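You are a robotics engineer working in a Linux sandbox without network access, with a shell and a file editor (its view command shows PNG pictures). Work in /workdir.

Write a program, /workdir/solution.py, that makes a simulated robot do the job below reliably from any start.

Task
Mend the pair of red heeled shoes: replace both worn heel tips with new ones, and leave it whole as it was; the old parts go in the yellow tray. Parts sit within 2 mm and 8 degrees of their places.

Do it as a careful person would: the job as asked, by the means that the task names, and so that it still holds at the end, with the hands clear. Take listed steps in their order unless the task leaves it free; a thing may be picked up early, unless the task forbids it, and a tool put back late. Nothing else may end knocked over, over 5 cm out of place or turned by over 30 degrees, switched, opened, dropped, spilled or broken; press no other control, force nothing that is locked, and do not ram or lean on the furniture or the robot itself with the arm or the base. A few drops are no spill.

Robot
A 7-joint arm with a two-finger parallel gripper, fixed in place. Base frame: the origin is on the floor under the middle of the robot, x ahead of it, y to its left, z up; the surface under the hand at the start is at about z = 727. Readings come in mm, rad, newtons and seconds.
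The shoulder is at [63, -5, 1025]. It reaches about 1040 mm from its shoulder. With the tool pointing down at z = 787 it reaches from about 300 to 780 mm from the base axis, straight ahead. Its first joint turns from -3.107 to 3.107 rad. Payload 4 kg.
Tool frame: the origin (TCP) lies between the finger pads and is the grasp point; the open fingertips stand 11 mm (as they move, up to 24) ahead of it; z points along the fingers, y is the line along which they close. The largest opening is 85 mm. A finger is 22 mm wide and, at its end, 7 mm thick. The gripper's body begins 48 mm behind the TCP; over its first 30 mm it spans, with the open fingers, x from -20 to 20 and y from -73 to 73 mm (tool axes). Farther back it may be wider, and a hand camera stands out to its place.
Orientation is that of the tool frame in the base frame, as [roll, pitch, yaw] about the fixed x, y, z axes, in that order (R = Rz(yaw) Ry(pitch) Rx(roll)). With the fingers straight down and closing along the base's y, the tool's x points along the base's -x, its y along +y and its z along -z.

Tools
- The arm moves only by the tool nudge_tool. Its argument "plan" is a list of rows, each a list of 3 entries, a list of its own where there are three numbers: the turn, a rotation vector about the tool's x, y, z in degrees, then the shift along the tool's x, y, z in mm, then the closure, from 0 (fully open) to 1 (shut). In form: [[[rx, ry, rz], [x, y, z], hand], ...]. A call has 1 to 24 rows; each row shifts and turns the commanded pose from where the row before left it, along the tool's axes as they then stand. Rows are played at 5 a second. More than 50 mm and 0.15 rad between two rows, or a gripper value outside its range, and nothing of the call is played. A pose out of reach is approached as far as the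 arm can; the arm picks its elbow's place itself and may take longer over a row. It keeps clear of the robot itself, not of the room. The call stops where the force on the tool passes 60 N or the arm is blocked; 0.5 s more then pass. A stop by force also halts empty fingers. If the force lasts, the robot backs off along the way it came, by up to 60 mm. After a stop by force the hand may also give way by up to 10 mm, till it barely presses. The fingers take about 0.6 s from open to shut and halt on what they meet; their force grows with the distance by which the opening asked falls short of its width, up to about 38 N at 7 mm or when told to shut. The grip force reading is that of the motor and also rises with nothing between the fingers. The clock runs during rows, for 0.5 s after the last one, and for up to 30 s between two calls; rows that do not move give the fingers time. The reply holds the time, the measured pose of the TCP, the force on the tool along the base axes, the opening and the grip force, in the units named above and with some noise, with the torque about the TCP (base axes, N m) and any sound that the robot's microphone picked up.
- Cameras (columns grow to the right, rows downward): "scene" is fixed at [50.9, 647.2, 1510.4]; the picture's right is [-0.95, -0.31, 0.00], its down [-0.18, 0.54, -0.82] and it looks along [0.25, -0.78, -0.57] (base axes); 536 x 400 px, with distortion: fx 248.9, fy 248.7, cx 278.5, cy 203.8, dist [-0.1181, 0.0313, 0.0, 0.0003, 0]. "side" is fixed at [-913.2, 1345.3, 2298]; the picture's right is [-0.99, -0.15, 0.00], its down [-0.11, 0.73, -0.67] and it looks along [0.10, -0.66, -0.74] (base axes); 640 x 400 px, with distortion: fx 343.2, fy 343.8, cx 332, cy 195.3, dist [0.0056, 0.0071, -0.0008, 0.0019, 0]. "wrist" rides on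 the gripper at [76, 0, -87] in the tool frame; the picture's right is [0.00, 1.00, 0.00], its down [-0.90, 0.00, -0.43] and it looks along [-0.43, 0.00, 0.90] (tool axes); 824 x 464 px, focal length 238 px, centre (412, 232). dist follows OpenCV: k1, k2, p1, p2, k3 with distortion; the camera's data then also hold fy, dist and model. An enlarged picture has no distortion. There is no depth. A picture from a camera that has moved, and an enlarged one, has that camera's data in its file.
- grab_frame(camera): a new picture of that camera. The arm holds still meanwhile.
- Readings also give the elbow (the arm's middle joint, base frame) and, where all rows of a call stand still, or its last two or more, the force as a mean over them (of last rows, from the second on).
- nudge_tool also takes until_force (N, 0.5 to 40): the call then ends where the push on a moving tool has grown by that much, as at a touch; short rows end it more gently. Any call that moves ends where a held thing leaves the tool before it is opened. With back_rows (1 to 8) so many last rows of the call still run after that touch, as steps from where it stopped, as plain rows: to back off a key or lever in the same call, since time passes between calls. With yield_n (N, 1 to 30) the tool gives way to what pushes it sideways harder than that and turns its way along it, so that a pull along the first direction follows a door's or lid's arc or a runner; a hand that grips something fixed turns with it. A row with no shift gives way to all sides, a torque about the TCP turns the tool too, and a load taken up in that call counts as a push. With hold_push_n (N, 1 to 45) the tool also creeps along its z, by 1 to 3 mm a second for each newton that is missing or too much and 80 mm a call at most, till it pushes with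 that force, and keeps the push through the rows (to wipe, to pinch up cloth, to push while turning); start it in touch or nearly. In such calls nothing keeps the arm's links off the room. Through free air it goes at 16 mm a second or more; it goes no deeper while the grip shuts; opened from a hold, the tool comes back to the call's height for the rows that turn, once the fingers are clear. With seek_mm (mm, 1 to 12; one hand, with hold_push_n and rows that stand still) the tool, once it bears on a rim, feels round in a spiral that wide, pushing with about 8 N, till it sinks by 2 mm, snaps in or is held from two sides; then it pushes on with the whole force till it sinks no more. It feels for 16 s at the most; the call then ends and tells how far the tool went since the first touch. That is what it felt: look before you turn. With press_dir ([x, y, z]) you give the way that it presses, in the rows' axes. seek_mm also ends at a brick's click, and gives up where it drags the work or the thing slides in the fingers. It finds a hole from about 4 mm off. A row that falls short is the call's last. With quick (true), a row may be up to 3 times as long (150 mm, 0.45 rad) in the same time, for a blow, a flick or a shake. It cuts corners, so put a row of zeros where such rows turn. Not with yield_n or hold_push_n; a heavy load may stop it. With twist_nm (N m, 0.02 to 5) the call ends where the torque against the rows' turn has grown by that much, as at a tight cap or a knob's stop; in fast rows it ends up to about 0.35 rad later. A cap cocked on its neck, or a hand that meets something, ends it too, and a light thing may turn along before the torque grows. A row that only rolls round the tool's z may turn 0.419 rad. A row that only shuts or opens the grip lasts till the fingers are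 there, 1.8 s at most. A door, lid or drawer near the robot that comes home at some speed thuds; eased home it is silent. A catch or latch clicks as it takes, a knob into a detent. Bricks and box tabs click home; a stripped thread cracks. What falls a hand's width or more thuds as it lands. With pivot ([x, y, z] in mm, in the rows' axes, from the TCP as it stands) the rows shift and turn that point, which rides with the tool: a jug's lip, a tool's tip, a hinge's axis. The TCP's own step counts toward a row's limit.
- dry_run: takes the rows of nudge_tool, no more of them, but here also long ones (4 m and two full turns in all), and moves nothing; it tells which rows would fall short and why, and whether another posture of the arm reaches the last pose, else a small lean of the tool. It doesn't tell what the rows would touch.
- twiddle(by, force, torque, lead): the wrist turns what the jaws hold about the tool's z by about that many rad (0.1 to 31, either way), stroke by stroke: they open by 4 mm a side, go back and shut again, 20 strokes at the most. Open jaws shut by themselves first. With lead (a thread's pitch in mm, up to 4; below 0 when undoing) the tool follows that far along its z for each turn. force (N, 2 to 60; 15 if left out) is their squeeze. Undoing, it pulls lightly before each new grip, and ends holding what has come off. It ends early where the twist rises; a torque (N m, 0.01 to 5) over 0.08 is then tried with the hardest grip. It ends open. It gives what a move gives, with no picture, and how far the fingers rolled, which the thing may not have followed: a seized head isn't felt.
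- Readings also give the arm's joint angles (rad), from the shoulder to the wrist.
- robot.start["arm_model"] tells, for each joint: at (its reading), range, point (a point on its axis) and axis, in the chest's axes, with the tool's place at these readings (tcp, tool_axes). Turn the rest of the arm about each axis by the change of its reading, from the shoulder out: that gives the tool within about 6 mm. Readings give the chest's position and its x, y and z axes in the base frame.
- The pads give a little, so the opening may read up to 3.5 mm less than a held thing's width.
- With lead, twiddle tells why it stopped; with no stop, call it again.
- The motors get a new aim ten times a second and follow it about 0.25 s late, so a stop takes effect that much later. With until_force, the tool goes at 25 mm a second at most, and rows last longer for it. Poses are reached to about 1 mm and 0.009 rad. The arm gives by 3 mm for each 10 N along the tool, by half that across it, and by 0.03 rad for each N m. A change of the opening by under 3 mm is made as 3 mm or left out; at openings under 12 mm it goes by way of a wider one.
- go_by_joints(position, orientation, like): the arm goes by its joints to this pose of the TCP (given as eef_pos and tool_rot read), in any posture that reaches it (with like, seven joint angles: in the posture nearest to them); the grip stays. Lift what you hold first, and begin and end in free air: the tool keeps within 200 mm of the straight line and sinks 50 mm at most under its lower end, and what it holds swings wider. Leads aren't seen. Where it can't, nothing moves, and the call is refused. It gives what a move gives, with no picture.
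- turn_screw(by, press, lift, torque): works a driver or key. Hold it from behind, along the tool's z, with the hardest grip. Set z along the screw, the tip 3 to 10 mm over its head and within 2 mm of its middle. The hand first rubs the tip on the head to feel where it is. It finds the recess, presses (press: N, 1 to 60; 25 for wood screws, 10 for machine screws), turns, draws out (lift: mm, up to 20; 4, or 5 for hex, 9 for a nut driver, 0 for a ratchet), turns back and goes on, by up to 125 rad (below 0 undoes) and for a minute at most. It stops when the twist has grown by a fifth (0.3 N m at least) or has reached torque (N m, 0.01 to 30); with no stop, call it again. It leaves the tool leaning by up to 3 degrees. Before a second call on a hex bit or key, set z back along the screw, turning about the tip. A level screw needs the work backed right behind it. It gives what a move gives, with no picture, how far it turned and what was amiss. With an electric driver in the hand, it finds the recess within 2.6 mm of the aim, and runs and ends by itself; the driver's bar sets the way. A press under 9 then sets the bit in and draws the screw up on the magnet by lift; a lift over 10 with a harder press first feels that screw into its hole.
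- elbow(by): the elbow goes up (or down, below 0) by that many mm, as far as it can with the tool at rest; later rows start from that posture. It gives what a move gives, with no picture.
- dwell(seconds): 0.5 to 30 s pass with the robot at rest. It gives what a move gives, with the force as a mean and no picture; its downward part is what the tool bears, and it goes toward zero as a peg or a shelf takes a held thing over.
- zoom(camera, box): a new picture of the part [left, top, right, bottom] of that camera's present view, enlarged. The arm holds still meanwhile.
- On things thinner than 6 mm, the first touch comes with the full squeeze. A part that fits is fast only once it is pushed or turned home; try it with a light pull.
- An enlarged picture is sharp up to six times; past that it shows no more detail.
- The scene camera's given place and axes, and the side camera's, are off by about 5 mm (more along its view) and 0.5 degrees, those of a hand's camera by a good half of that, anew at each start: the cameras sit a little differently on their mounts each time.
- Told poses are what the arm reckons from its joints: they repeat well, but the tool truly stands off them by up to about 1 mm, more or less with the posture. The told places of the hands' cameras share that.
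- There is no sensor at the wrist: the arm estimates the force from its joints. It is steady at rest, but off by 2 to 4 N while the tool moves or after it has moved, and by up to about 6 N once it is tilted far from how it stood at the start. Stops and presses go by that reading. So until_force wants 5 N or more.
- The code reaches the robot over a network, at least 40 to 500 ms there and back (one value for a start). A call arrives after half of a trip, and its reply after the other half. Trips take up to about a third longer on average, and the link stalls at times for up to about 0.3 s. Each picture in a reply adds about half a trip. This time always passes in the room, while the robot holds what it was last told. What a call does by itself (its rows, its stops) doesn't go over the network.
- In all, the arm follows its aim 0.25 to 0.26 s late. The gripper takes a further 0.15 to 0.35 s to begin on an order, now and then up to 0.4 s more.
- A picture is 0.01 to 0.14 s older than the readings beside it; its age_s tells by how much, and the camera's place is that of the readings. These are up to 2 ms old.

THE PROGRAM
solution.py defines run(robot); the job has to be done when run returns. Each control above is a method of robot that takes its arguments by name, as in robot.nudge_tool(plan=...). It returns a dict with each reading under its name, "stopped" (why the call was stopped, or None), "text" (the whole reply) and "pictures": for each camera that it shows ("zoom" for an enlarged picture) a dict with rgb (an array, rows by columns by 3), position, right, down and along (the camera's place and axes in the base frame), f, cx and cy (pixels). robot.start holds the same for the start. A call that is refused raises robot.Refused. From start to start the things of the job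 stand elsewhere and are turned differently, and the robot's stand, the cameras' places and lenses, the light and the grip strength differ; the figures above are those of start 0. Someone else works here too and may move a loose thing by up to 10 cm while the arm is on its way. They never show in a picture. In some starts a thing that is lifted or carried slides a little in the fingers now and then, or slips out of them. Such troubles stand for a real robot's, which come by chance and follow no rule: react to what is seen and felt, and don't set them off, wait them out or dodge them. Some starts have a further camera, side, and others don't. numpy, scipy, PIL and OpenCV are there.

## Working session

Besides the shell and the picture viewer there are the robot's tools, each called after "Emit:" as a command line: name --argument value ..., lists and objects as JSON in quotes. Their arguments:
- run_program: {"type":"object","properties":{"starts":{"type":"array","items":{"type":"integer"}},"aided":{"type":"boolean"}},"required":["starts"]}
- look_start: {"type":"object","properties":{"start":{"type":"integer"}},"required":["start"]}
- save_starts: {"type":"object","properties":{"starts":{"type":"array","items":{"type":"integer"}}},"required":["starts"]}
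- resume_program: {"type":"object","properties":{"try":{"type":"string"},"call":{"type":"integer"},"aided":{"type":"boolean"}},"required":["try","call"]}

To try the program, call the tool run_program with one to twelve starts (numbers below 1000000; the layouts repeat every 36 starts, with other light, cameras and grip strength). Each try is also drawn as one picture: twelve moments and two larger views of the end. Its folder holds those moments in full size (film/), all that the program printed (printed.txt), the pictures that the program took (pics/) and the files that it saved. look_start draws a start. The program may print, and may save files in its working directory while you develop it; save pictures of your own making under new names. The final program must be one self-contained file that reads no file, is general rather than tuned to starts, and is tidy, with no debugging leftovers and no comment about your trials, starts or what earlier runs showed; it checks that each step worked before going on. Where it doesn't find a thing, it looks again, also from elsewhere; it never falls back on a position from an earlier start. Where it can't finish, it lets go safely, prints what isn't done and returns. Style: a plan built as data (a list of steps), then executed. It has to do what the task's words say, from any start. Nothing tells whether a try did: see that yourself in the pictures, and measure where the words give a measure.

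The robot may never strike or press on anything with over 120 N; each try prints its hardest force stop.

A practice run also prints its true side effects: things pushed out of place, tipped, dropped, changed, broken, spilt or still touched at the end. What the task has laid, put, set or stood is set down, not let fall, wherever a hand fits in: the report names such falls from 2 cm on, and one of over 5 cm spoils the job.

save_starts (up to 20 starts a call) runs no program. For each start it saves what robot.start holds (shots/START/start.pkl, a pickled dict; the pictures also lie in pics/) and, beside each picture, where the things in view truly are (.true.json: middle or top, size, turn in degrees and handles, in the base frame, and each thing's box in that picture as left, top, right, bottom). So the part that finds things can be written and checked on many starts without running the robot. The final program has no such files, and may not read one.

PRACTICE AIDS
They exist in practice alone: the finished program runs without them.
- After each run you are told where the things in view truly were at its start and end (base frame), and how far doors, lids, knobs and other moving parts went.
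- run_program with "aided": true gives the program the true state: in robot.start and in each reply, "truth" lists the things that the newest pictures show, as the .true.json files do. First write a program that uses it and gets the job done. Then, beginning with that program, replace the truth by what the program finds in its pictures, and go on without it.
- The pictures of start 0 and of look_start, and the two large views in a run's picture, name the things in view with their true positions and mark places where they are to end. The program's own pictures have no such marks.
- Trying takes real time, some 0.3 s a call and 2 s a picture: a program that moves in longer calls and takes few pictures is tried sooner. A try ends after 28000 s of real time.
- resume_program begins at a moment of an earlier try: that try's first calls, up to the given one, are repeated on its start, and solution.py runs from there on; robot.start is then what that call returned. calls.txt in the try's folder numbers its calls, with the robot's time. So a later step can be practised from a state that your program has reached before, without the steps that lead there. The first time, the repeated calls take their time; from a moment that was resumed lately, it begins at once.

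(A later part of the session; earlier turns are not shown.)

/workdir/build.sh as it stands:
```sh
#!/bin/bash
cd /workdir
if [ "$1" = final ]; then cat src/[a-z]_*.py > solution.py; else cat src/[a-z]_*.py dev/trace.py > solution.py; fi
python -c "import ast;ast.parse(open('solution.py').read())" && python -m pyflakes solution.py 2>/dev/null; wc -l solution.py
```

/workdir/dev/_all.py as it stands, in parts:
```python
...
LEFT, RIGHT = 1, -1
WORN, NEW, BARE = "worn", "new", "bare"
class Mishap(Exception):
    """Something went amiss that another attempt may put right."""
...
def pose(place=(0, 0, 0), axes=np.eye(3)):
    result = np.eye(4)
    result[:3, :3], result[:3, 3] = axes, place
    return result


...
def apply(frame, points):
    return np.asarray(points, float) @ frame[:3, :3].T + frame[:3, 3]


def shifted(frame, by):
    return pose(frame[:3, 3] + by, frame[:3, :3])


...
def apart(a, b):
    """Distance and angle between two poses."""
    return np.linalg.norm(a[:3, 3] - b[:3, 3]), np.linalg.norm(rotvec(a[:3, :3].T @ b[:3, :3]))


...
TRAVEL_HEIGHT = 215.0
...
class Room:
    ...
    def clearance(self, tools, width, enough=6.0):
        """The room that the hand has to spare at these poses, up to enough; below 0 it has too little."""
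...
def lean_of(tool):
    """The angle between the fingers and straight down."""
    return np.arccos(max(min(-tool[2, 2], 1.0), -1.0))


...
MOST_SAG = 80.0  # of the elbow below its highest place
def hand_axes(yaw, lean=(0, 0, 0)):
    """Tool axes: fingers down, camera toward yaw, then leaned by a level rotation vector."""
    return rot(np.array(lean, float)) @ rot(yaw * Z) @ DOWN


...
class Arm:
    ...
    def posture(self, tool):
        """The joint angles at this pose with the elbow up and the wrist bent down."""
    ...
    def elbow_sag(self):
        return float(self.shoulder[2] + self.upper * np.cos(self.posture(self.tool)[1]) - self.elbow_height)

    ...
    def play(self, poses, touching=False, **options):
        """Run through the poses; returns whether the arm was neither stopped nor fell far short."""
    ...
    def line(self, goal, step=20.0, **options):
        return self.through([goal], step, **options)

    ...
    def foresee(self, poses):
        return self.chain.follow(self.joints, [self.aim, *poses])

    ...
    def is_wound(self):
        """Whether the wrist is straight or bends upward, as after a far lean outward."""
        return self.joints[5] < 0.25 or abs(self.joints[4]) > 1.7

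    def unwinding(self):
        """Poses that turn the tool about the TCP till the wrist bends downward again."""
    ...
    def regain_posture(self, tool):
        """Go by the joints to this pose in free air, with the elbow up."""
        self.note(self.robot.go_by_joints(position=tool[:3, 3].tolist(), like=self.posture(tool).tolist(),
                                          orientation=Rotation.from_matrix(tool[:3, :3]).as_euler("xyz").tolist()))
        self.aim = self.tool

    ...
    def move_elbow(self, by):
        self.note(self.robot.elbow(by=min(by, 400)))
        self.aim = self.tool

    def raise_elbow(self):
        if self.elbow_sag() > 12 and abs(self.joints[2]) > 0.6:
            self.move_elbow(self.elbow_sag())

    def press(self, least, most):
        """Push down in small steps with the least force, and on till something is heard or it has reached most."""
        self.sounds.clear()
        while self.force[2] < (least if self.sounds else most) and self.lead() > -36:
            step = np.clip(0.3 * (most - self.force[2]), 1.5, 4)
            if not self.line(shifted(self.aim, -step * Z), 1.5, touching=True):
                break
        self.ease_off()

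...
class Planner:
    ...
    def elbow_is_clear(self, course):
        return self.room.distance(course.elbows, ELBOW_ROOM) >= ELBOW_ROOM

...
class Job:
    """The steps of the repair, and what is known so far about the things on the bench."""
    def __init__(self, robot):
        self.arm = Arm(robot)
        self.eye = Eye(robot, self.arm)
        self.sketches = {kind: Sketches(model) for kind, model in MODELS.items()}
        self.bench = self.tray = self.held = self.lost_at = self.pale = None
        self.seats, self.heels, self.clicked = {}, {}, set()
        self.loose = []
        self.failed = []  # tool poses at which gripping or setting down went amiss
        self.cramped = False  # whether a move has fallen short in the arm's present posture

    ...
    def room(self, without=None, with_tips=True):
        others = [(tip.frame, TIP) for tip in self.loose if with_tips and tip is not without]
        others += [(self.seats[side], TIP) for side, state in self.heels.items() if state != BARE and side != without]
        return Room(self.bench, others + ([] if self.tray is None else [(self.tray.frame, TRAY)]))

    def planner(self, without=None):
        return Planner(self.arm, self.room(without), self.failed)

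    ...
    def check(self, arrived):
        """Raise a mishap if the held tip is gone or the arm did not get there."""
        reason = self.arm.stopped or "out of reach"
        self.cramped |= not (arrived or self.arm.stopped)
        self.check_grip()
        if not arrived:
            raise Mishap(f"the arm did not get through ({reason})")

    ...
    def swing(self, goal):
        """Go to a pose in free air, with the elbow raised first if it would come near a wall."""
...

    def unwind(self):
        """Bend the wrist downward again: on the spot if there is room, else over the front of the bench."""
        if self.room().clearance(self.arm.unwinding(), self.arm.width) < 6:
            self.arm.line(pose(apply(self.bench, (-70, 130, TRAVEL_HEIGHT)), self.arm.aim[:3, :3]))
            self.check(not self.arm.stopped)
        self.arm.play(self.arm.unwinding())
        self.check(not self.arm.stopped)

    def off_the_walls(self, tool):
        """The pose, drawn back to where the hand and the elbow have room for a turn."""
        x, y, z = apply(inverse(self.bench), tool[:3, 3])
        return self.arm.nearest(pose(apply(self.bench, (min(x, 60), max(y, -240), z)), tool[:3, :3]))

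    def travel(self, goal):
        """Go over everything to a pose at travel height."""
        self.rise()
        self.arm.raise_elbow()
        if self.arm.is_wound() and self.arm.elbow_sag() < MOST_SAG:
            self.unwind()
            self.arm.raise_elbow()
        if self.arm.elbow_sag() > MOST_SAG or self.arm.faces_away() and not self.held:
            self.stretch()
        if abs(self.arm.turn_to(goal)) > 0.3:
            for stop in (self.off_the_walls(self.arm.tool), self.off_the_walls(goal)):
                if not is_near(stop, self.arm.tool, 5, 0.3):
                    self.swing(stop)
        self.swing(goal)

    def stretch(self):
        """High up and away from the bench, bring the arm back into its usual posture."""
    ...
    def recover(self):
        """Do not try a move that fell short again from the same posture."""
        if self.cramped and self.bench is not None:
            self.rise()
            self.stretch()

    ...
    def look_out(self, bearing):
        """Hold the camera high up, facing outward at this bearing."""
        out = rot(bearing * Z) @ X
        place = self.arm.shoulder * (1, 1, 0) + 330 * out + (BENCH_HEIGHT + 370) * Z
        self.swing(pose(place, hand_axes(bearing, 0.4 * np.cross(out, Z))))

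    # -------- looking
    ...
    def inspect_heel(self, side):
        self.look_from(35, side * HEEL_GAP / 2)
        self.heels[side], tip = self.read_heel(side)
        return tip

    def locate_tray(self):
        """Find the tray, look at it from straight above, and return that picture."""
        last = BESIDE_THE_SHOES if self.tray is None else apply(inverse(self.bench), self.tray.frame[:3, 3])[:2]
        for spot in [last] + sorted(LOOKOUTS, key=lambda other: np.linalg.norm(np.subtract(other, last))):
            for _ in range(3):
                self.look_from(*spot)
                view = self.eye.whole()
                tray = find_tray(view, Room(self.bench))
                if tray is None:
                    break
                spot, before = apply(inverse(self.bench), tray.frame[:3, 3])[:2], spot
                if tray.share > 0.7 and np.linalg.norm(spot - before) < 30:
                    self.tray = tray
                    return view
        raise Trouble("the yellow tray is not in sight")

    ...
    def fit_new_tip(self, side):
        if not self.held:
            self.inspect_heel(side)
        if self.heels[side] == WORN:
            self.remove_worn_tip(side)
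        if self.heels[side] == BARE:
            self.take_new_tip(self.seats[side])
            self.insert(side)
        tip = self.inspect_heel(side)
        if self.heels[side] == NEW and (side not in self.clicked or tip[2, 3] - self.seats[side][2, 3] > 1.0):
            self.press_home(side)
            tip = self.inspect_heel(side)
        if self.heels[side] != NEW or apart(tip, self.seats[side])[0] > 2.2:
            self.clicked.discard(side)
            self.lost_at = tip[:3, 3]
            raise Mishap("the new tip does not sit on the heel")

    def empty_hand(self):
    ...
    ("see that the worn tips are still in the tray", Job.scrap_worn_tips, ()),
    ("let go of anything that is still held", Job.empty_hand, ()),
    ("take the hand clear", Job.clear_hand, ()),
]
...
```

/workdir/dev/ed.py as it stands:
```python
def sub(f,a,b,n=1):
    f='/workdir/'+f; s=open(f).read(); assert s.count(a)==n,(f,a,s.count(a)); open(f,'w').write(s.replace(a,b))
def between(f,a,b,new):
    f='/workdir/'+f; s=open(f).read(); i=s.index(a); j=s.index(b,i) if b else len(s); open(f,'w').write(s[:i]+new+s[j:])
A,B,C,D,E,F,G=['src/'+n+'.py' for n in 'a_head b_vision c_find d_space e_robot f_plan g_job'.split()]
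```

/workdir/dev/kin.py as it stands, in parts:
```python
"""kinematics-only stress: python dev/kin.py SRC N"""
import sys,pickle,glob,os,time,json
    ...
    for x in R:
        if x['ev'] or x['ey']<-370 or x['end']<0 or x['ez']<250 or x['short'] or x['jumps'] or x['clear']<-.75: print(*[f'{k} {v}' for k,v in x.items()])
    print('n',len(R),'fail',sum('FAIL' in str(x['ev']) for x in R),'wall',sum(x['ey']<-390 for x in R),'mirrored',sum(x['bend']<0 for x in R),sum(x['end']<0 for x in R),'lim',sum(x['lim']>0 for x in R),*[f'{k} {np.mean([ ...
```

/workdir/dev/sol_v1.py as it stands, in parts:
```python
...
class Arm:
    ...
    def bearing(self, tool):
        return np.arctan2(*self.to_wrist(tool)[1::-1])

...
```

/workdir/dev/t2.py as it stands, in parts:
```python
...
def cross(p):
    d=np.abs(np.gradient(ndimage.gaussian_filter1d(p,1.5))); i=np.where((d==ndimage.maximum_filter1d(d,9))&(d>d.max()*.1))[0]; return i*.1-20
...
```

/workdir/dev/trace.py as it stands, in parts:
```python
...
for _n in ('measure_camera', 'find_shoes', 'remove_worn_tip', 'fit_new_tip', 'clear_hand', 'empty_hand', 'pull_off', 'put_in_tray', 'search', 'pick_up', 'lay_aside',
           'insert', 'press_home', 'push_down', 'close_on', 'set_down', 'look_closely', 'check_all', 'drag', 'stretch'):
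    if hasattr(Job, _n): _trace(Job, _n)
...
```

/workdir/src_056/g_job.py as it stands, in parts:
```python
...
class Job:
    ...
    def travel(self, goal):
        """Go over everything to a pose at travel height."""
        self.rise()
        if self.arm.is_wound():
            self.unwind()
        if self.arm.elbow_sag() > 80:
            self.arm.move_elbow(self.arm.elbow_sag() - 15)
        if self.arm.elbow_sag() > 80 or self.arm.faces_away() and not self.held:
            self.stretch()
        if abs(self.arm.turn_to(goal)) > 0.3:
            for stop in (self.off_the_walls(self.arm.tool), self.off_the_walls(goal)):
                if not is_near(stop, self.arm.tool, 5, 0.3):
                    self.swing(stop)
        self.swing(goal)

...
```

```bash
cd /workdir/dev && cat > e_fix2.py <<'EOF'
from ed import *
between(E,"    def raise_elbow(self):","    def press(self, least",'''    def raise_elbow(self):
        """Put the elbow up if it hangs far down, or if it has drifted aside and the wrist stays bent down."""
        roll, bend = self.posture(self.tool)[4:6]
        drifted = abs(self.joints[2]) > 0.6 and bend > 0.6 and abs(roll) < 1.0
        if self.elbow_sag() > (12 if drifted else MOST_SAG):
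            self.move_elbow(self.elbow_sag())

''')
sub(G,'''        self.arm.raise_elbow()
        if self.arm.is_wound() and self.arm.elbow_sag() < MOST_SAG:
            self.unwind()
            self.arm.raise_elbow()
''','''        if self.arm.is_wound():
            self.unwind()
        self.arm.raise_elbow()
''')
between(G,"    def unwind(self):","    def off_the_walls",'''    def unwind(self):
        """Bend the wrist downward again: on the spot if there is room, else over the front of the bench or high up."""
        def has_room(spare):
            poses = self.arm.unwinding()
            return (all(lean_of(tool) < 1.4 for tool in poses) and self.room().clearance(poses, self.arm.width) >= spare
                    and self.planner().elbow_is_clear(self.arm.foresee(poses)))

        if not has_room(6):
            self.arm.line(pose(apply(self.bench, (-70, 130, TRAVEL_HEIGHT)), self.arm.aim[:3, :3]))
            self.check(not self.arm.stopped)
        if has_room(0):
            self.arm.play(self.arm.unwinding())
            self.check(not self.arm.stopped)
        else:
            self.stretch()

''')
sub(G,"# whether a move has fallen short in the arm's present posture","# whether a move fell short or was stopped in the arm's present posture")
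sub(G,"self.cramped |= not (arrived or self.arm.stopped)",'self.cramped |= not arrived and "left the tool" not in reason')
sub(G,'"""Do not try a move that fell short again from the same posture."""','"""After a move that did not get through, begin again from the usual posture."""')
sub(G,'''        """Hold the camera high up, facing outward at this bearing."""
''','''        """Hold the camera high up, facing outward at this bearing; go by the joints where the straight way failed."""
''')
sub(G,'''        self.swing(pose(place, hand_axes(bearing, 0.4 * np.cross(out, Z))))
''','''        goal = pose(place, hand_axes(bearing, 0.4 * np.cross(out, Z)))
        if self.cramped:
            self.cramped = False
            self.arm.line(shifted(self.arm.aim, (place[2] - 70 - self.arm.aim[2, 3]) * Z))
            self.arm.regain_posture(goal)
        self.swing(goal)
''')
sub(G,'''        if self.heels[side] != NEW or apart(tip, self.seats[side])[0] > 2.2:
            self.clicked.discard(side)
            self.lost_at = tip[:3, 3]
            raise Mishap("the new tip does not sit on the heel")
''','''        if not self.sits_home(side, tip):
            raise Mishap("the new tip does not sit on the heel")

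    def check_new_tip(self, side):
        if not self.sits_home(side, self.inspect_heel(side)):
            self.fit_new_tip(side)
''')
sub(G,'''    def locate_tray(self):''','''    def sits_home(self, side, tip):
        """Whether the heel just inspected has a new tip in its place; if not, its click no longer counts."""
        if self.heels[side] == NEW and apart(tip, self.seats[side])[0] <= 2.2:
            return True
        self.clicked.discard(side)
        self.lost_at = tip[:3, 3]
        return False

    def locate_tray(self):''')
sub(G,'''    ("let go of anything that is still held", Job.empty_hand, ()),
''','''    ("see that the left heel still has its new tip", Job.check_new_tip, (LEFT,)),
    ("see that the right heel still has its new tip", Job.check_new_tip, (RIGHT,)),
    ("let go of anything that is still held", Job.empty_hand, ()),
''')
sub('dev/trace.py',"'check_all',","'check_new_tip',")
sub('dev/kin.py',"or x['jumps'] or","or x['lean']>80 or")
sub('dev/kin.py',"for k in('elbows'","for k in('jumps','elbows'")
EOF
python e_fix2.py; cd ..; ./build.sh; awk 'length>120 {print FILENAME": "FNR": "length}' src/*.py; (timeout 3000 python dev/kin.py src 0:800 > /tmp/kin_all.txt 2>&1 &)
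```

```text
2073 solution.py
```

Emit:
run_program --starts '[153,150]'

```text
start 153: the program ran to its end; ended at 215 s after 133 calls; force stops 0; side effects: none; picture: runs/065_start153/film.png
truly, at the start (base frame, mm): black heel tip middle [206.0, 376.0, 733.0], turned -26.0 degrees; black heel tip middle [159.0, 600.0, 733.0], turned 111.0 degrees; worn heel tip middle [357.0, 352.0, 862.0], turned 51.0 degrees; worn heel tip middle [277.0, 418.0, 862.0], turned 51.0 degrees; scrap top [485.0, 276.0, 726.0], turned -39.0 degrees; blue centre cleat middle [37.0, 544.0, 741.0], turned -39.0 degrees; short orange stud middle [1.0, 573.0, 742.0], turned -39.0 degrees; short orange stud middle [-34.0, 602.0, 742.0], turned -39.0 degrees; short orange stud middle [-70.0, 632.0, 742.0], turned -39.0 degrees; short orange stud middle [-105.0, 661.0, 742.0], turned -39.0 degrees
truly, at the end (base frame, mm): black heel tip middle [357.0, 353.0, 862.0], turned 50.0 degrees; black heel tip middle [277.0, 419.0, 862.0], turned 51.0 degrees; worn heel tip middle [500.0, 295.0, 737.0], turned 51.0 degrees; worn heel tip middle [462.0, 249.0, 737.0], turned 51.0 degrees; scrap top [485.0, 276.0, 726.0], turned -39.0 degrees; yellow tray middle [485.0, 276.0, 736.0], turned -39.0 degrees; blue centre cleat middle [37.0, 544.0, 741.0], turned -39.0 degrees; short orange stud middle [1.0, 573.0, 742.0], turned -39.0 degrees
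Trying again: the arm did not get through (out of reach).
Both heels have new tips, and the worn ones are in the yellow tray.

start 150: the program ran to its end; ended at 233 s after 133 calls; force stops 0; side effects: none; picture: runs/065_start150/film.png
truly, at the start (base frame, mm): black heel tip middle [569.0, -138.0, 735.0], turned -128.0 degrees; black heel tip middle [627.0, 99.0, 735.0], turned -24.0 degrees; worn heel tip middle [668.0, -126.0, 865.0], turned 39.0 degrees; worn heel tip middle [602.0, -45.0, 865.0], turned 39.0 degrees; scrap top [778.0, -227.0, 729.0], turned -51.0 degrees
truly, at the end (base frame, mm): black heel tip middle [602.0, -45.0, 865.0], turned 39.0 degrees; black heel tip middle [668.0, -126.0, 865.0], turned 39.0 degrees; worn heel tip middle [799.0, -208.0, 738.0], turned 38.0 degrees; worn heel tip middle [753.0, -247.0, 738.0], turned -50.0 degrees; scrap top [778.0, -227.0, 729.0], turned -51.0 degrees; yellow tray middle [778.0, -227.0, 739.0], turned -51.0 degrees; blue centre cleat middle [392.0, 126.0, 744.0], turned -51.0 degrees; short orange stud middle [363.0, 161.0, 745.0], turned -51.0 degrees
Both heels have new tips, and the worn ones are in the yellow tray.
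```

```bash
for i in $(seq 56); do grep -q "^n " /tmp/kin_all.txt && break; sleep 10; done; cut -c1-230 /tmp/kin_all.txt; cd /workdir; ./sm 065
```

```text
seed 34 hist 1 ev [] ey -384.0 ez 388.0 lean 20 bend 0.43 end 1.22 lim 0 short 0 elbows 0 jumps 1 clear 0 t 40 hold 13 cpu 1
seed 50 hist 1 ev [] ey 38.0 ez 266.0 lean 55 bend -2.04 end -1.46 lim 13 short 0 elbows 2 jumps 3 clear 0 t 62 hold 22 cpu 1
seed 128 hist ['[ 0. -1. 0.]>[ 0. -1. 0.]@[-62. 80.]/-104'] ev ['T:the fingers have no ro'] ey -52.0 ez 694.0 lean 0 bend 0.96 end 0.96 lim 0 short 0 elbows 0 jumps 0 clear 0 t 2 hold 0 cpu 6
seed 225 hist ['[-1. 0. 0.]>[-1. 0. 0.]@[ 190. -236.]/-97'] ev ['T:the fingers have no ro'] ey -149.0 ez 533.0 lean 0 bend 1.19 end 1.55 lim 0 short 0 elbows 0 jumps 0 clear 0 t 4 hold 0 cpu 3
seed 380 hist 1 ev [] ey -206.0 ez 383.0 lean 59 bend -0.72 end 1.39 lim 0 short 0 elbows 1 jumps 0 clear -1.0 t 38 hold 16 cpu 1
seed 586 hist ['[-0. 0. -1.]>[-0. 0. -1.]@[-96. 89.]/-122', '[-1.  0.  0.04]>[-1. 0. 0.]@[ -0. 240.]/55', '[-0.83 0.  0.56]>[-0.8 0.  0.6]@[ 2. 267.]/115', '[-0.83 -0.  0.56]>[-0.8 0.  0.6]@[ 4. 264.]/115', '[0. 0. 1.]>[0. 0. 1.]@
seed 621 hist 2 ev [] ey -291.0 ez 337.0 lean 43 bend 0.11 end 1.36 lim 0 short 0 elbows 2 jumps 0 clear -0.8 t 69 hold 23 cpu 6
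seed 637 hist ['[0.  0.57 0.82]>[0. 0.6 0.8]@[ 191. -398.]/12'] ev ['T:the fingers have no ro'] ey -243.0 ez 516.0 lean 3 bend 1.21 end 1.53 lim 0 short 0 elbows 0 jumps 0 clear 0 t 4 hold 0 cpu 4
seed 775 hist ['[0.  0.57 0.82]>[0. 0.6 0.8]@[ 135. -133.]/-82'] ev ['T:the fingers have no ro'] ey 162.0 ez 515.0 lean 15 bend 1.22 end 1.29 lim 0 short 0 elbows 0 jumps 0 clear 0 t 3 hold 0 cpu 5
n 800 fail 0 wall 0 mirrored 43 1 lim 17 jumps 0.02 elbows 0.72 t 48.21 hold 16.79 cpu 1.55
150 snap 2 thud 0 press 1 lay 0 stretch 0 elbow 0 short 0 maxF 35.0 z ['151.7', '149.4', '149.8', '148.9', '150.2'] misfit 0.04 held []
153 snap 2 thud 0 press 1 lay 0 stretch 0 elbow 1 short 3 maxF 34.5 z ['152.', '149.6', '149.7', '149.6', '149.9'] misfit 0.02 held []
```

```bash
cd /workdir && cp -r src src_065
```

```text
(no output)
```

Emit:
run_program --starts '[154,155,156,157,158,159,160,161,162,163,164,165]'

```text
start 154: the program ran to its end; ended at 209 s after 134 calls; force stops 0; side effects: none; picture: runs/066_start154/film.png
truly, at the start (base frame, mm): black heel tip middle [495.0, 87.0, 737.0], turned -102.0 degrees; black heel tip middle [589.0, 222.0, 739.0], turned 80.0 degrees; worn heel tip middle [555.0, 51.0, 868.0], turned -1.0 degrees; worn heel tip middle [557.0, 155.0, 868.0], turned -1.0 degrees; scrap top [574.0, -98.0, 732.0], turned -91.0 degrees; yellow tray middle [574.0, -98.0, 742.0], turned -91.0 degrees
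truly, at the end (base frame, mm): black heel tip middle [555.0, 51.0, 868.0], turned -1.0 degrees; black heel tip middle [557.0, 155.0, 868.0], turned -1.0 degrees; worn heel tip middle [604.0, -91.0, 741.0], turned -2.0 degrees; worn heel tip middle [544.0, -97.0, 742.0], turned -1.0 degrees; scrap top [574.0, -98.0, 732.0], turned -91.0 degrees; yellow tray middle [574.0, -98.0, 742.0], turned -91.0 degrees; blue centre cleat middle [506.0, 421.0, 747.0], turned -91.0 degrees; short orange stud middle [507.0, 467.0, 748.0], turned -91.0 degrees
Trying again: the worn tip did not come off in the fingers.
Both heels have new tips, and the worn ones are in the yellow tray.

start 155: the program ran to its end; ended at 357 s after 213 calls; force stops 0; side effects: none; picture: runs/066_start155/film.png
truly, at the start (base frame, mm): black heel tip middle [577.0, 321.0, 745.0], turned -58.0 degrees; black heel tip middle [600.0, 108.0, 746.0], turned -155.0 degrees; worn heel tip middle [662.0, 93.0, 875.0], turned 6.0 degrees; worn heel tip middle [652.0, 196.0, 875.0], turned 6.0 degrees; scrap top [699.0, -53.0, 740.0], turned -84.0 degrees
truly, at the end (base frame, mm): black heel tip middle [653.0, 196.0, 875.0], turned 6.0 degrees; black heel tip middle [663.0, 93.0, 876.0], turned 6.0 degrees; worn heel tip middle [727.0, -54.0, 750.0], turned 5.0 degrees; worn heel tip middle [669.0, -58.0, 750.0], turned 6.0 degrees; scrap top [699.0, -53.0, 740.0], turned -84.0 degrees; yellow tray middle [699.0, -53.0, 750.0], turned -84.0 degrees; blue centre cleat middle [570.0, 454.0, 754.0], turned -84.0 degrees; short orange stud middle [566.0, 500.0, 756.0], turned -84.0 degrees
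Trying again: the tip is no longer where it lay.
Both heels have new tips, and the worn ones are in the yellow tray.

start 156: the program ran to its end; ended at 244 s after 154 calls; force stops 0; side effects: none; picture: runs/066_start156/film.png
truly, at the start (base frame, mm): black heel tip middle [549.0, 24.0, 748.0], turned -140.0 degrees; black heel tip middle [531.0, 111.0, 749.0], turned 100.0 degrees; worn heel tip middle [609.0, -19.0, 879.0], turned 0.0 degrees; worn heel tip middle [609.0, 85.0, 879.0], turned 0.0 degrees; scrap top [633.0, -167.0, 743.0], turned -90.0 degrees
truly, at the end (base frame, mm): black heel tip middle [609.0, -19.0, 879.0], turned 0.0 degrees; black heel tip middle [609.0, 85.0, 879.0], turned 0.0 degrees; worn heel tip middle [659.0, -167.0, 753.0], turned 1.0 degrees; worn heel tip middle [602.0, -167.0, 753.0], turned 0.0 degrees; scrap top [633.0, -167.0, 743.0], turned -90.0 degrees; yellow tray middle [633.0, -167.0, 753.0], turned -90.0 degrees; blue centre cleat middle [551.0, 349.0, 758.0], turned -90.0 degrees; short orange stud middle [551.0, 395.0, 759.0], turned -90.0 degrees
Trying again: the tip is no longer where it lay.
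Trying again: the arm did not get through (out of reach).
Both heels have new tips, and the worn ones are in the yellow tray.

start 157: the program ran to its end; ended at 191 s after 119 calls; force stops 0; side effects: none; picture: runs/066_start157/film.png
truly, at the start (base frame, mm): black heel tip middle [588.0, -279.0, 746.0], turned -156.0 degrees; black heel tip middle [606.0, -131.0, 746.0], turned -83.0 degrees; worn heel tip middle [350.0, -357.0, 876.0], turned -40.0 degrees; worn heel tip middle [417.0, -277.0, 876.0], turned -40.0 degrees; scrap top [271.0, -484.0, 740.0], turned -130.0 degrees
truly, at the end (base frame, mm): black heel tip middle [417.0, -277.0, 876.0], turned -40.0 degrees; black heel tip middle [350.0, -357.0, 876.0], turned -40.0 degrees; worn heel tip middle [289.0, -499.0, 750.0], turned -40.0 degrees; worn heel tip middle [245.0, -461.0, 750.0], turned -40.0 degrees; scrap top [271.0, -484.0, 740.0], turned -130.0 degrees; yellow tray middle [271.0, -484.0, 750.0], turned -130.0 degrees; blue centre cleat middle [545.0, -39.0, 754.0], turned -130.0 degrees; short orange stud middle [575.0, -4.0, 756.0], turned -130.0 degrees
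Both heels have new tips, and the worn ones are in the yellow tray.

start 158: the program ran to its end; ended at 200 s after 133 calls; force stops 0; side effects: none; picture: runs/066_start158/film.png
truly, at the start (base frame, mm): black heel tip middle [598.0, 368.0, 745.0], turned -75.0 degrees; black heel tip middle [546.0, 51.0, 745.0], turned 39.0 degrees; worn heel tip middle [615.0, 72.0, 874.0], turned 3.0 degrees; worn heel tip middle [609.0, 176.0, 874.0], turned 3.0 degrees; scrap top [646.0, -75.0, 738.0], turned -87.0 degrees; blue centre cleat middle [539.0, 437.0, 753.0], turned -87.0 degrees
truly, at the end (base frame, mm): black heel tip middle [610.0, 176.0, 874.0], turned 3.0 degrees; black heel tip middle [616.0, 72.0, 874.0], turned 3.0 degrees; worn heel tip middle [675.0, -74.0, 749.0], turned 4.0 degrees; worn heel tip middle [613.0, -76.0, 749.0], turned 3.0 degrees; scrap top [646.0, -75.0, 738.0], turned -87.0 degrees; yellow tray middle [646.0, -75.0, 748.0], turned -87.0 degrees; blue centre cleat middle [539.0, 437.0, 753.0], turned -87.0 degrees; short orange stud middle [536.0, 483.0, 754.0], turned -87.0 degrees
Both heels have new tips, and the worn ones are in the yellow tray.

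start 159: the program ran to its end; ended at 166 s after 121 calls; force stops 0; side effects: none; picture: runs/066_start159/film.png
truly, at the start (base frame, mm): black heel tip middle [487.0, 156.0, 735.0], turned 114.0 degrees; black heel tip middle [604.0, 320.0, 736.0], turned -90.0 degrees; worn heel tip middle [574.0, 58.0, 864.0], turned 2.0 degrees; worn heel tip middle [571.0, 162.0, 864.0], turned 2.0 degrees; scrap top [602.0, -89.0, 728.0], turned -88.0 degrees; yellow tray middle [602.0, -89.0, 738.0], turned -88.0 degrees
truly, at the end (base frame, mm): black heel tip middle [575.0, 58.0, 864.0], turned 2.0 degrees; black heel tip middle [571.0, 162.0, 864.0], turned 2.0 degrees; worn heel tip middle [630.0, -88.0, 739.0], turned 2.0 degrees; worn heel tip middle [571.0, -90.0, 739.0], turned 2.0 degrees; scrap top [602.0, -89.0, 728.0], turned -88.0 degrees; yellow tray middle [602.0, -89.0, 738.0], turned -88.0 degrees; blue centre cleat middle [505.0, 425.0, 743.0], turned -88.0 degrees; short orange stud middle [504.0, 471.0, 744.0], turned -88.0 degrees
Both heels have new tips, and the worn ones are in the yellow tray.

start 160: the program ran to its end; ended at 196 s after 133 calls; force stops 0; side effects: none; picture: runs/066_start160/film.png
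truly, at the start (base frame, mm): black heel tip middle [695.0, 135.0, 744.0], turned 53.0 degrees; black heel tip middle [596.0, 228.0, 744.0], turned -168.0 degrees; worn heel tip middle [539.0, -69.0, 873.0], turned -6.0 degrees; worn heel tip middle [550.0, 35.0, 873.0], turned -6.0 degrees; scrap top [545.0, -218.0, 737.0], turned -96.0 degrees; yellow tray middle [545.0, -218.0, 747.0], turned -96.0 degrees
truly, at the end (base frame, mm): black heel tip middle [539.0, -69.0, 874.0], turned -6.0 degrees; black heel tip middle [551.0, 35.0, 873.0], turned -6.0 degrees; worn heel tip middle [575.0, -220.0, 748.0], turned -6.0 degrees; worn heel tip middle [516.0, -214.0, 748.0], turned -6.0 degrees; scrap top [545.0, -218.0, 737.0], turned -96.0 degrees; yellow tray middle [545.0, -218.0, 747.0], turned -96.0 degrees; blue centre cleat middle [524.0, 304.0, 752.0], turned -96.0 degrees; short orange stud middle [528.0, 350.0, 753.0], turned -96.0 degrees
Trying again: the tip is no longer where it lay.
Both heels have new tips, and the worn ones are in the yellow tray.

start 161: the program ran to its end; ended at 227 s after 155 calls; force stops 0; side effects: none; picture: runs/066_start161/film.png
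truly, at the start (base frame, mm): black heel tip middle [471.0, 276.0, 746.0], turned -8.0 degrees; black heel tip middle [437.0, 509.0, 747.0], turned -10.0 degrees; worn heel tip middle [616.0, 309.0, 876.0], turned 83.0 degrees; worn heel tip middle [513.0, 322.0, 876.0], turned 83.0 degrees; scrap top [765.0, 314.0, 740.0], turned -7.0 degrees; blue centre cleat middle [243.0, 298.0, 755.0], turned -7.0 degrees; short orange stud middle [197.0, 304.0, 756.0], turned -7.0 degrees; short orange stud middle [151.0, 309.0, 756.0], turned -7.0 degrees; short orange stud middle [106.0, 315.0, 756.0], turned -7.0 degrees
truly, at the end (base frame, mm): black heel tip middle [513.0, 322.0, 876.0], turned 83.0 degrees; black heel tip middle [616.0, 310.0, 876.0], turned 83.0 degrees; worn heel tip middle [774.0, 338.0, 750.0], turned 172.0 degrees; worn heel tip middle [766.0, 277.0, 750.0], turned 172.0 degrees; scrap top [765.0, 314.0, 740.0], turned -7.0 degrees; yellow tray middle [765.0, 314.0, 750.0], turned -7.0 degrees; blue centre cleat middle [243.0, 298.0, 755.0], turned -7.0 degrees; short orange stud middle [197.0, 304.0, 756.0], turned -7.0 degrees
Both heels have new tips, and the worn ones are in the yellow tray.

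start 162: the program ran to its end; ended at 208 s after 119 calls; force stops 0; side effects: none; picture: runs/066_start162/film.png
truly, at the start (base frame, mm): black heel tip middle [588.0, 143.0, 735.0], turned 162.0 degrees; black heel tip middle [561.0, -88.0, 735.0], turned -130.0 degrees; worn heel tip middle [632.0, -109.0, 864.0], turned -7.0 degrees; worn heel tip middle [644.0, -5.0, 864.0], turned -7.0 degrees; scrap top [637.0, -258.0, 729.0], turned -97.0 degrees; yellow tray middle [637.0, -258.0, 739.0], turned -97.0 degrees
truly, at the end (base frame, mm): black heel tip middle [644.0, -5.0, 865.0], turned -7.0 degrees; black heel tip middle [632.0, -109.0, 865.0], turned -7.0 degrees; worn heel tip middle [665.0, -261.0, 739.0], turned -6.0 degrees; worn heel tip middle [607.0, -253.0, 739.0], turned -7.0 degrees; scrap top [637.0, -258.0, 729.0], turned -97.0 degrees; yellow tray middle [637.0, -258.0, 739.0], turned -97.0 degrees; blue centre cleat middle [619.0, 264.0, 743.0], turned -97.0 degrees; short orange stud middle [624.0, 310.0, 745.0], turned -97.0 degrees
Both heels have new tips, and the worn ones are in the yellow tray.

start 163: the program ran to its end; ended at 193 s after 134 calls; force stops 0; side effects: none; picture: runs/066_start163/film.png
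truly, at the start (base frame, mm): black heel tip middle [575.0, 340.0, 734.0], turned -144.0 degrees; black heel tip middle [504.0, 311.0, 734.0], turned -83.0 degrees; worn heel tip middle [558.0, 13.0, 864.0], turned 2.0 degrees; worn heel tip middle [554.0, 117.0, 864.0], turned 2.0 degrees; scrap top [586.0, -134.0, 728.0], turned -88.0 degrees; blue centre cleat middle [488.0, 380.0, 742.0], turned -88.0 degrees; short orange stud middle [486.0, 426.0, 744.0], turned -88.0 degrees; short orange stud middle [484.0, 472.0, 744.0], turned -88.0 degrees; short orange stud middle [482.0, 517.0, 744.0], turned -88.0 degrees; short orange stud middle [480.0, 563.0, 744.0], turned -88.0 degrees
truly, at the end (base frame, mm): black heel tip middle [558.0, 13.0, 864.0], turned 2.0 degrees; black heel tip middle [554.0, 117.0, 864.0], turned 2.0 degrees; worn heel tip middle [617.0, -132.0, 738.0], turned 2.0 degrees; worn heel tip middle [558.0, -135.0, 738.0], turned 2.0 degrees; scrap top [586.0, -134.0, 728.0], turned -88.0 degrees; yellow tray middle [586.0, -134.0, 738.0], turned -88.0 degrees; blue centre cleat middle [488.0, 380.0, 742.0], turned -88.0 degrees; short orange stud middle [486.0, 426.0, 744.0], turned -88.0 degrees
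Both heels have new tips, and the worn ones are in the yellow tray.

start 164: the program ran to its end; ended at 202 s after 117 calls; force stops 0; side effects: none; picture: runs/066_start164/film.png
truly, at the start (base frame, mm): black heel tip middle [547.0, 173.0, 745.0], turned 172.0 degrees; black heel tip middle [529.0, 3.0, 745.0], turned 75.0 degrees; worn heel tip middle [602.0, 0.0, 875.0], turned 2.0 degrees; worn heel tip middle [598.0, 104.0, 875.0], turned 2.0 degrees; scrap top [629.0, -147.0, 739.0], turned -88.0 degrees
truly, at the end (base frame, mm): black heel tip middle [598.0, 104.0, 875.0], turned 2.0 degrees; black heel tip middle [602.0, 0.0, 875.0], turned 2.0 degrees; worn heel tip middle [658.0, -147.0, 749.0], turned 2.0 degrees; worn heel tip middle [598.0, -149.0, 749.0], turned 2.0 degrees; scrap top [629.0, -147.0, 739.0], turned -88.0 degrees; yellow tray middle [629.0, -147.0, 749.0], turned -88.0 degrees; blue centre cleat middle [533.0, 366.0, 753.0], turned -88.0 degrees; short orange stud middle [531.0, 412.0, 755.0], turned -88.0 degrees
Both heels have new tips, and the worn ones are in the yellow tray.

start 165: the program ran to its end; ended at 373 s after 182 calls; force stops 0; side effects: none; picture: runs/066_start165/film.png
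truly, at the start (base frame, mm): black heel tip middle [693.0, 211.0, 735.0], turned -28.0 degrees; black heel tip middle [659.0, 82.0, 734.0], turned 72.0 degrees; worn heel tip middle [627.0, -97.0, 864.0], turned -4.0 degrees; worn heel tip middle [633.0, 7.0, 864.0], turned -4.0 degrees; scrap top [639.0, -246.0, 728.0], turned -94.0 degrees
truly, at the end (base frame, mm): black heel tip middle [634.0, 7.0, 864.0], turned -4.0 degrees; black heel tip middle [627.0, -97.0, 864.0], turned -4.0 degrees; worn heel tip middle [669.0, -247.0, 739.0], turned -4.0 degrees; worn heel tip middle [612.0, -243.0, 739.0], turned -4.0 degrees; scrap top [640.0, -246.0, 728.0], turned -94.0 degrees; yellow tray middle [640.0, -246.0, 738.0], turned -94.0 degrees; blue centre cleat middle [595.0, 275.0, 743.0], turned -94.0 degrees; short orange stud middle [598.0, 321.0, 744.0], turned -94.0 degrees
Trying again: a new tip slipped out of the fingers.
Both heels have new tips, and the worn ones are in the yellow tray.
```

```bash
cd /workdir && ./sm 066; ls; cat build.sh; wc -l src/*
```

```text
154 snap 2 thud 0 press 0 lay 0 stretch 0 elbow 1 short 0 maxF 23.9 z ['150.5', '149.6', '151.', '149.2'] misfit 0.01 held [('8.16', '0.12', '0.82')]
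155 snap 2 thud 0 press 0 lay 3 stretch 1 elbow 8 short 1 maxF 23.2 z ['149.1', '149.8', '149.7', '150.1'] misfit 0.02 held []
156 snap 2 thud 0 press 0 lay 0 stretch 3 elbow 3 short 4 maxF 23.5 z ['150.2', '149.3', '149.7', '149.1'] misfit 0.01 held [('4.10', '0.01', '0.87')]
157 snap 2 thud 0 press 0 lay 0 stretch 0 elbow 1 short 0 maxF 26.2 z ['149.6', '149.8', '149.3', '149.6'] misfit 0.02 held []
158 snap 2 thud 0 press 1 lay 0 stretch 0 elbow 0 short 0 maxF 31.1 z ['150.', '153.1', '150.', '150.1', '150.2'] misfit 0.01 held []
159 snap 2 thud 0 press 0 lay 0 stretch 0 elbow 2 short 0 maxF 23.3 z ['150.4', '149.5', '150.', '149.7'] misfit 0.01 held []
160 snap 2 thud 0 press 0 lay 0 stretch 0 elbow 0 short 0 maxF 23.0 z ['150.1', '150.5', '149.2', '150.4'] misfit 0.01 held []
161 snap 2 thud 0 press 0 lay 1 stretch 0 elbow 3 short 1 maxF 20.4 z ['150.', '149.8', '149.8', '149.3'] misfit 0.01 held []
162 snap 2 thud 0 press 0 lay 0 stretch 0 elbow 0 short 0 maxF 22.2 z ['149.6', '149.6', '151.2', '149.8'] misfit 0.01 held []
163 snap 2 thud 0 press 1 lay 0 stretch 0 elbow 0 short 0 maxF 50.7 z ['151.1', '150.3', '149.7', '149.2', '149.9'] misfit 0.01 held []
164 snap 2 thud 0 press 0 lay 0 stretch 0 elbow 1 short 0 maxF 3.3 z ['149.6', '149.8', '149.2', '149.4'] misfit 0.01 held []
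165 snap 2 thud 0 press 0 lay 2 stretch 0 elbow 1 short 0 maxF 23.2 z ['150.', '150.1', '149.9', '149.8'] misfit 0.01 held [('4.26', '0.31', '0.85')]
build.sh
dev
lg
pics
runs
shots
sm
solution.py
src
src_040
src_051
src_054
src_056
src_061
src_065
start0
v
#!/bin/bash
cd /workdir
if [ "$1" = final ]; then cat src/[a-z]_*.py > solution.py; else cat src/[a-z]_*.py dev/trace.py > solution.py; fi
python -c "import ast;ast.parse(open('solution.py').read())" && python -m pyflakes solution.py 2>/dev/null; wc -l solution.py
  122 src/a_head.py
  338 src/b_vision.py
  172 src/c_find.py
  186 src/d_space.py
  325 src/e_robot.py
  232 src/f_plan.py
  575 src/g_job.py
 1950 total
```

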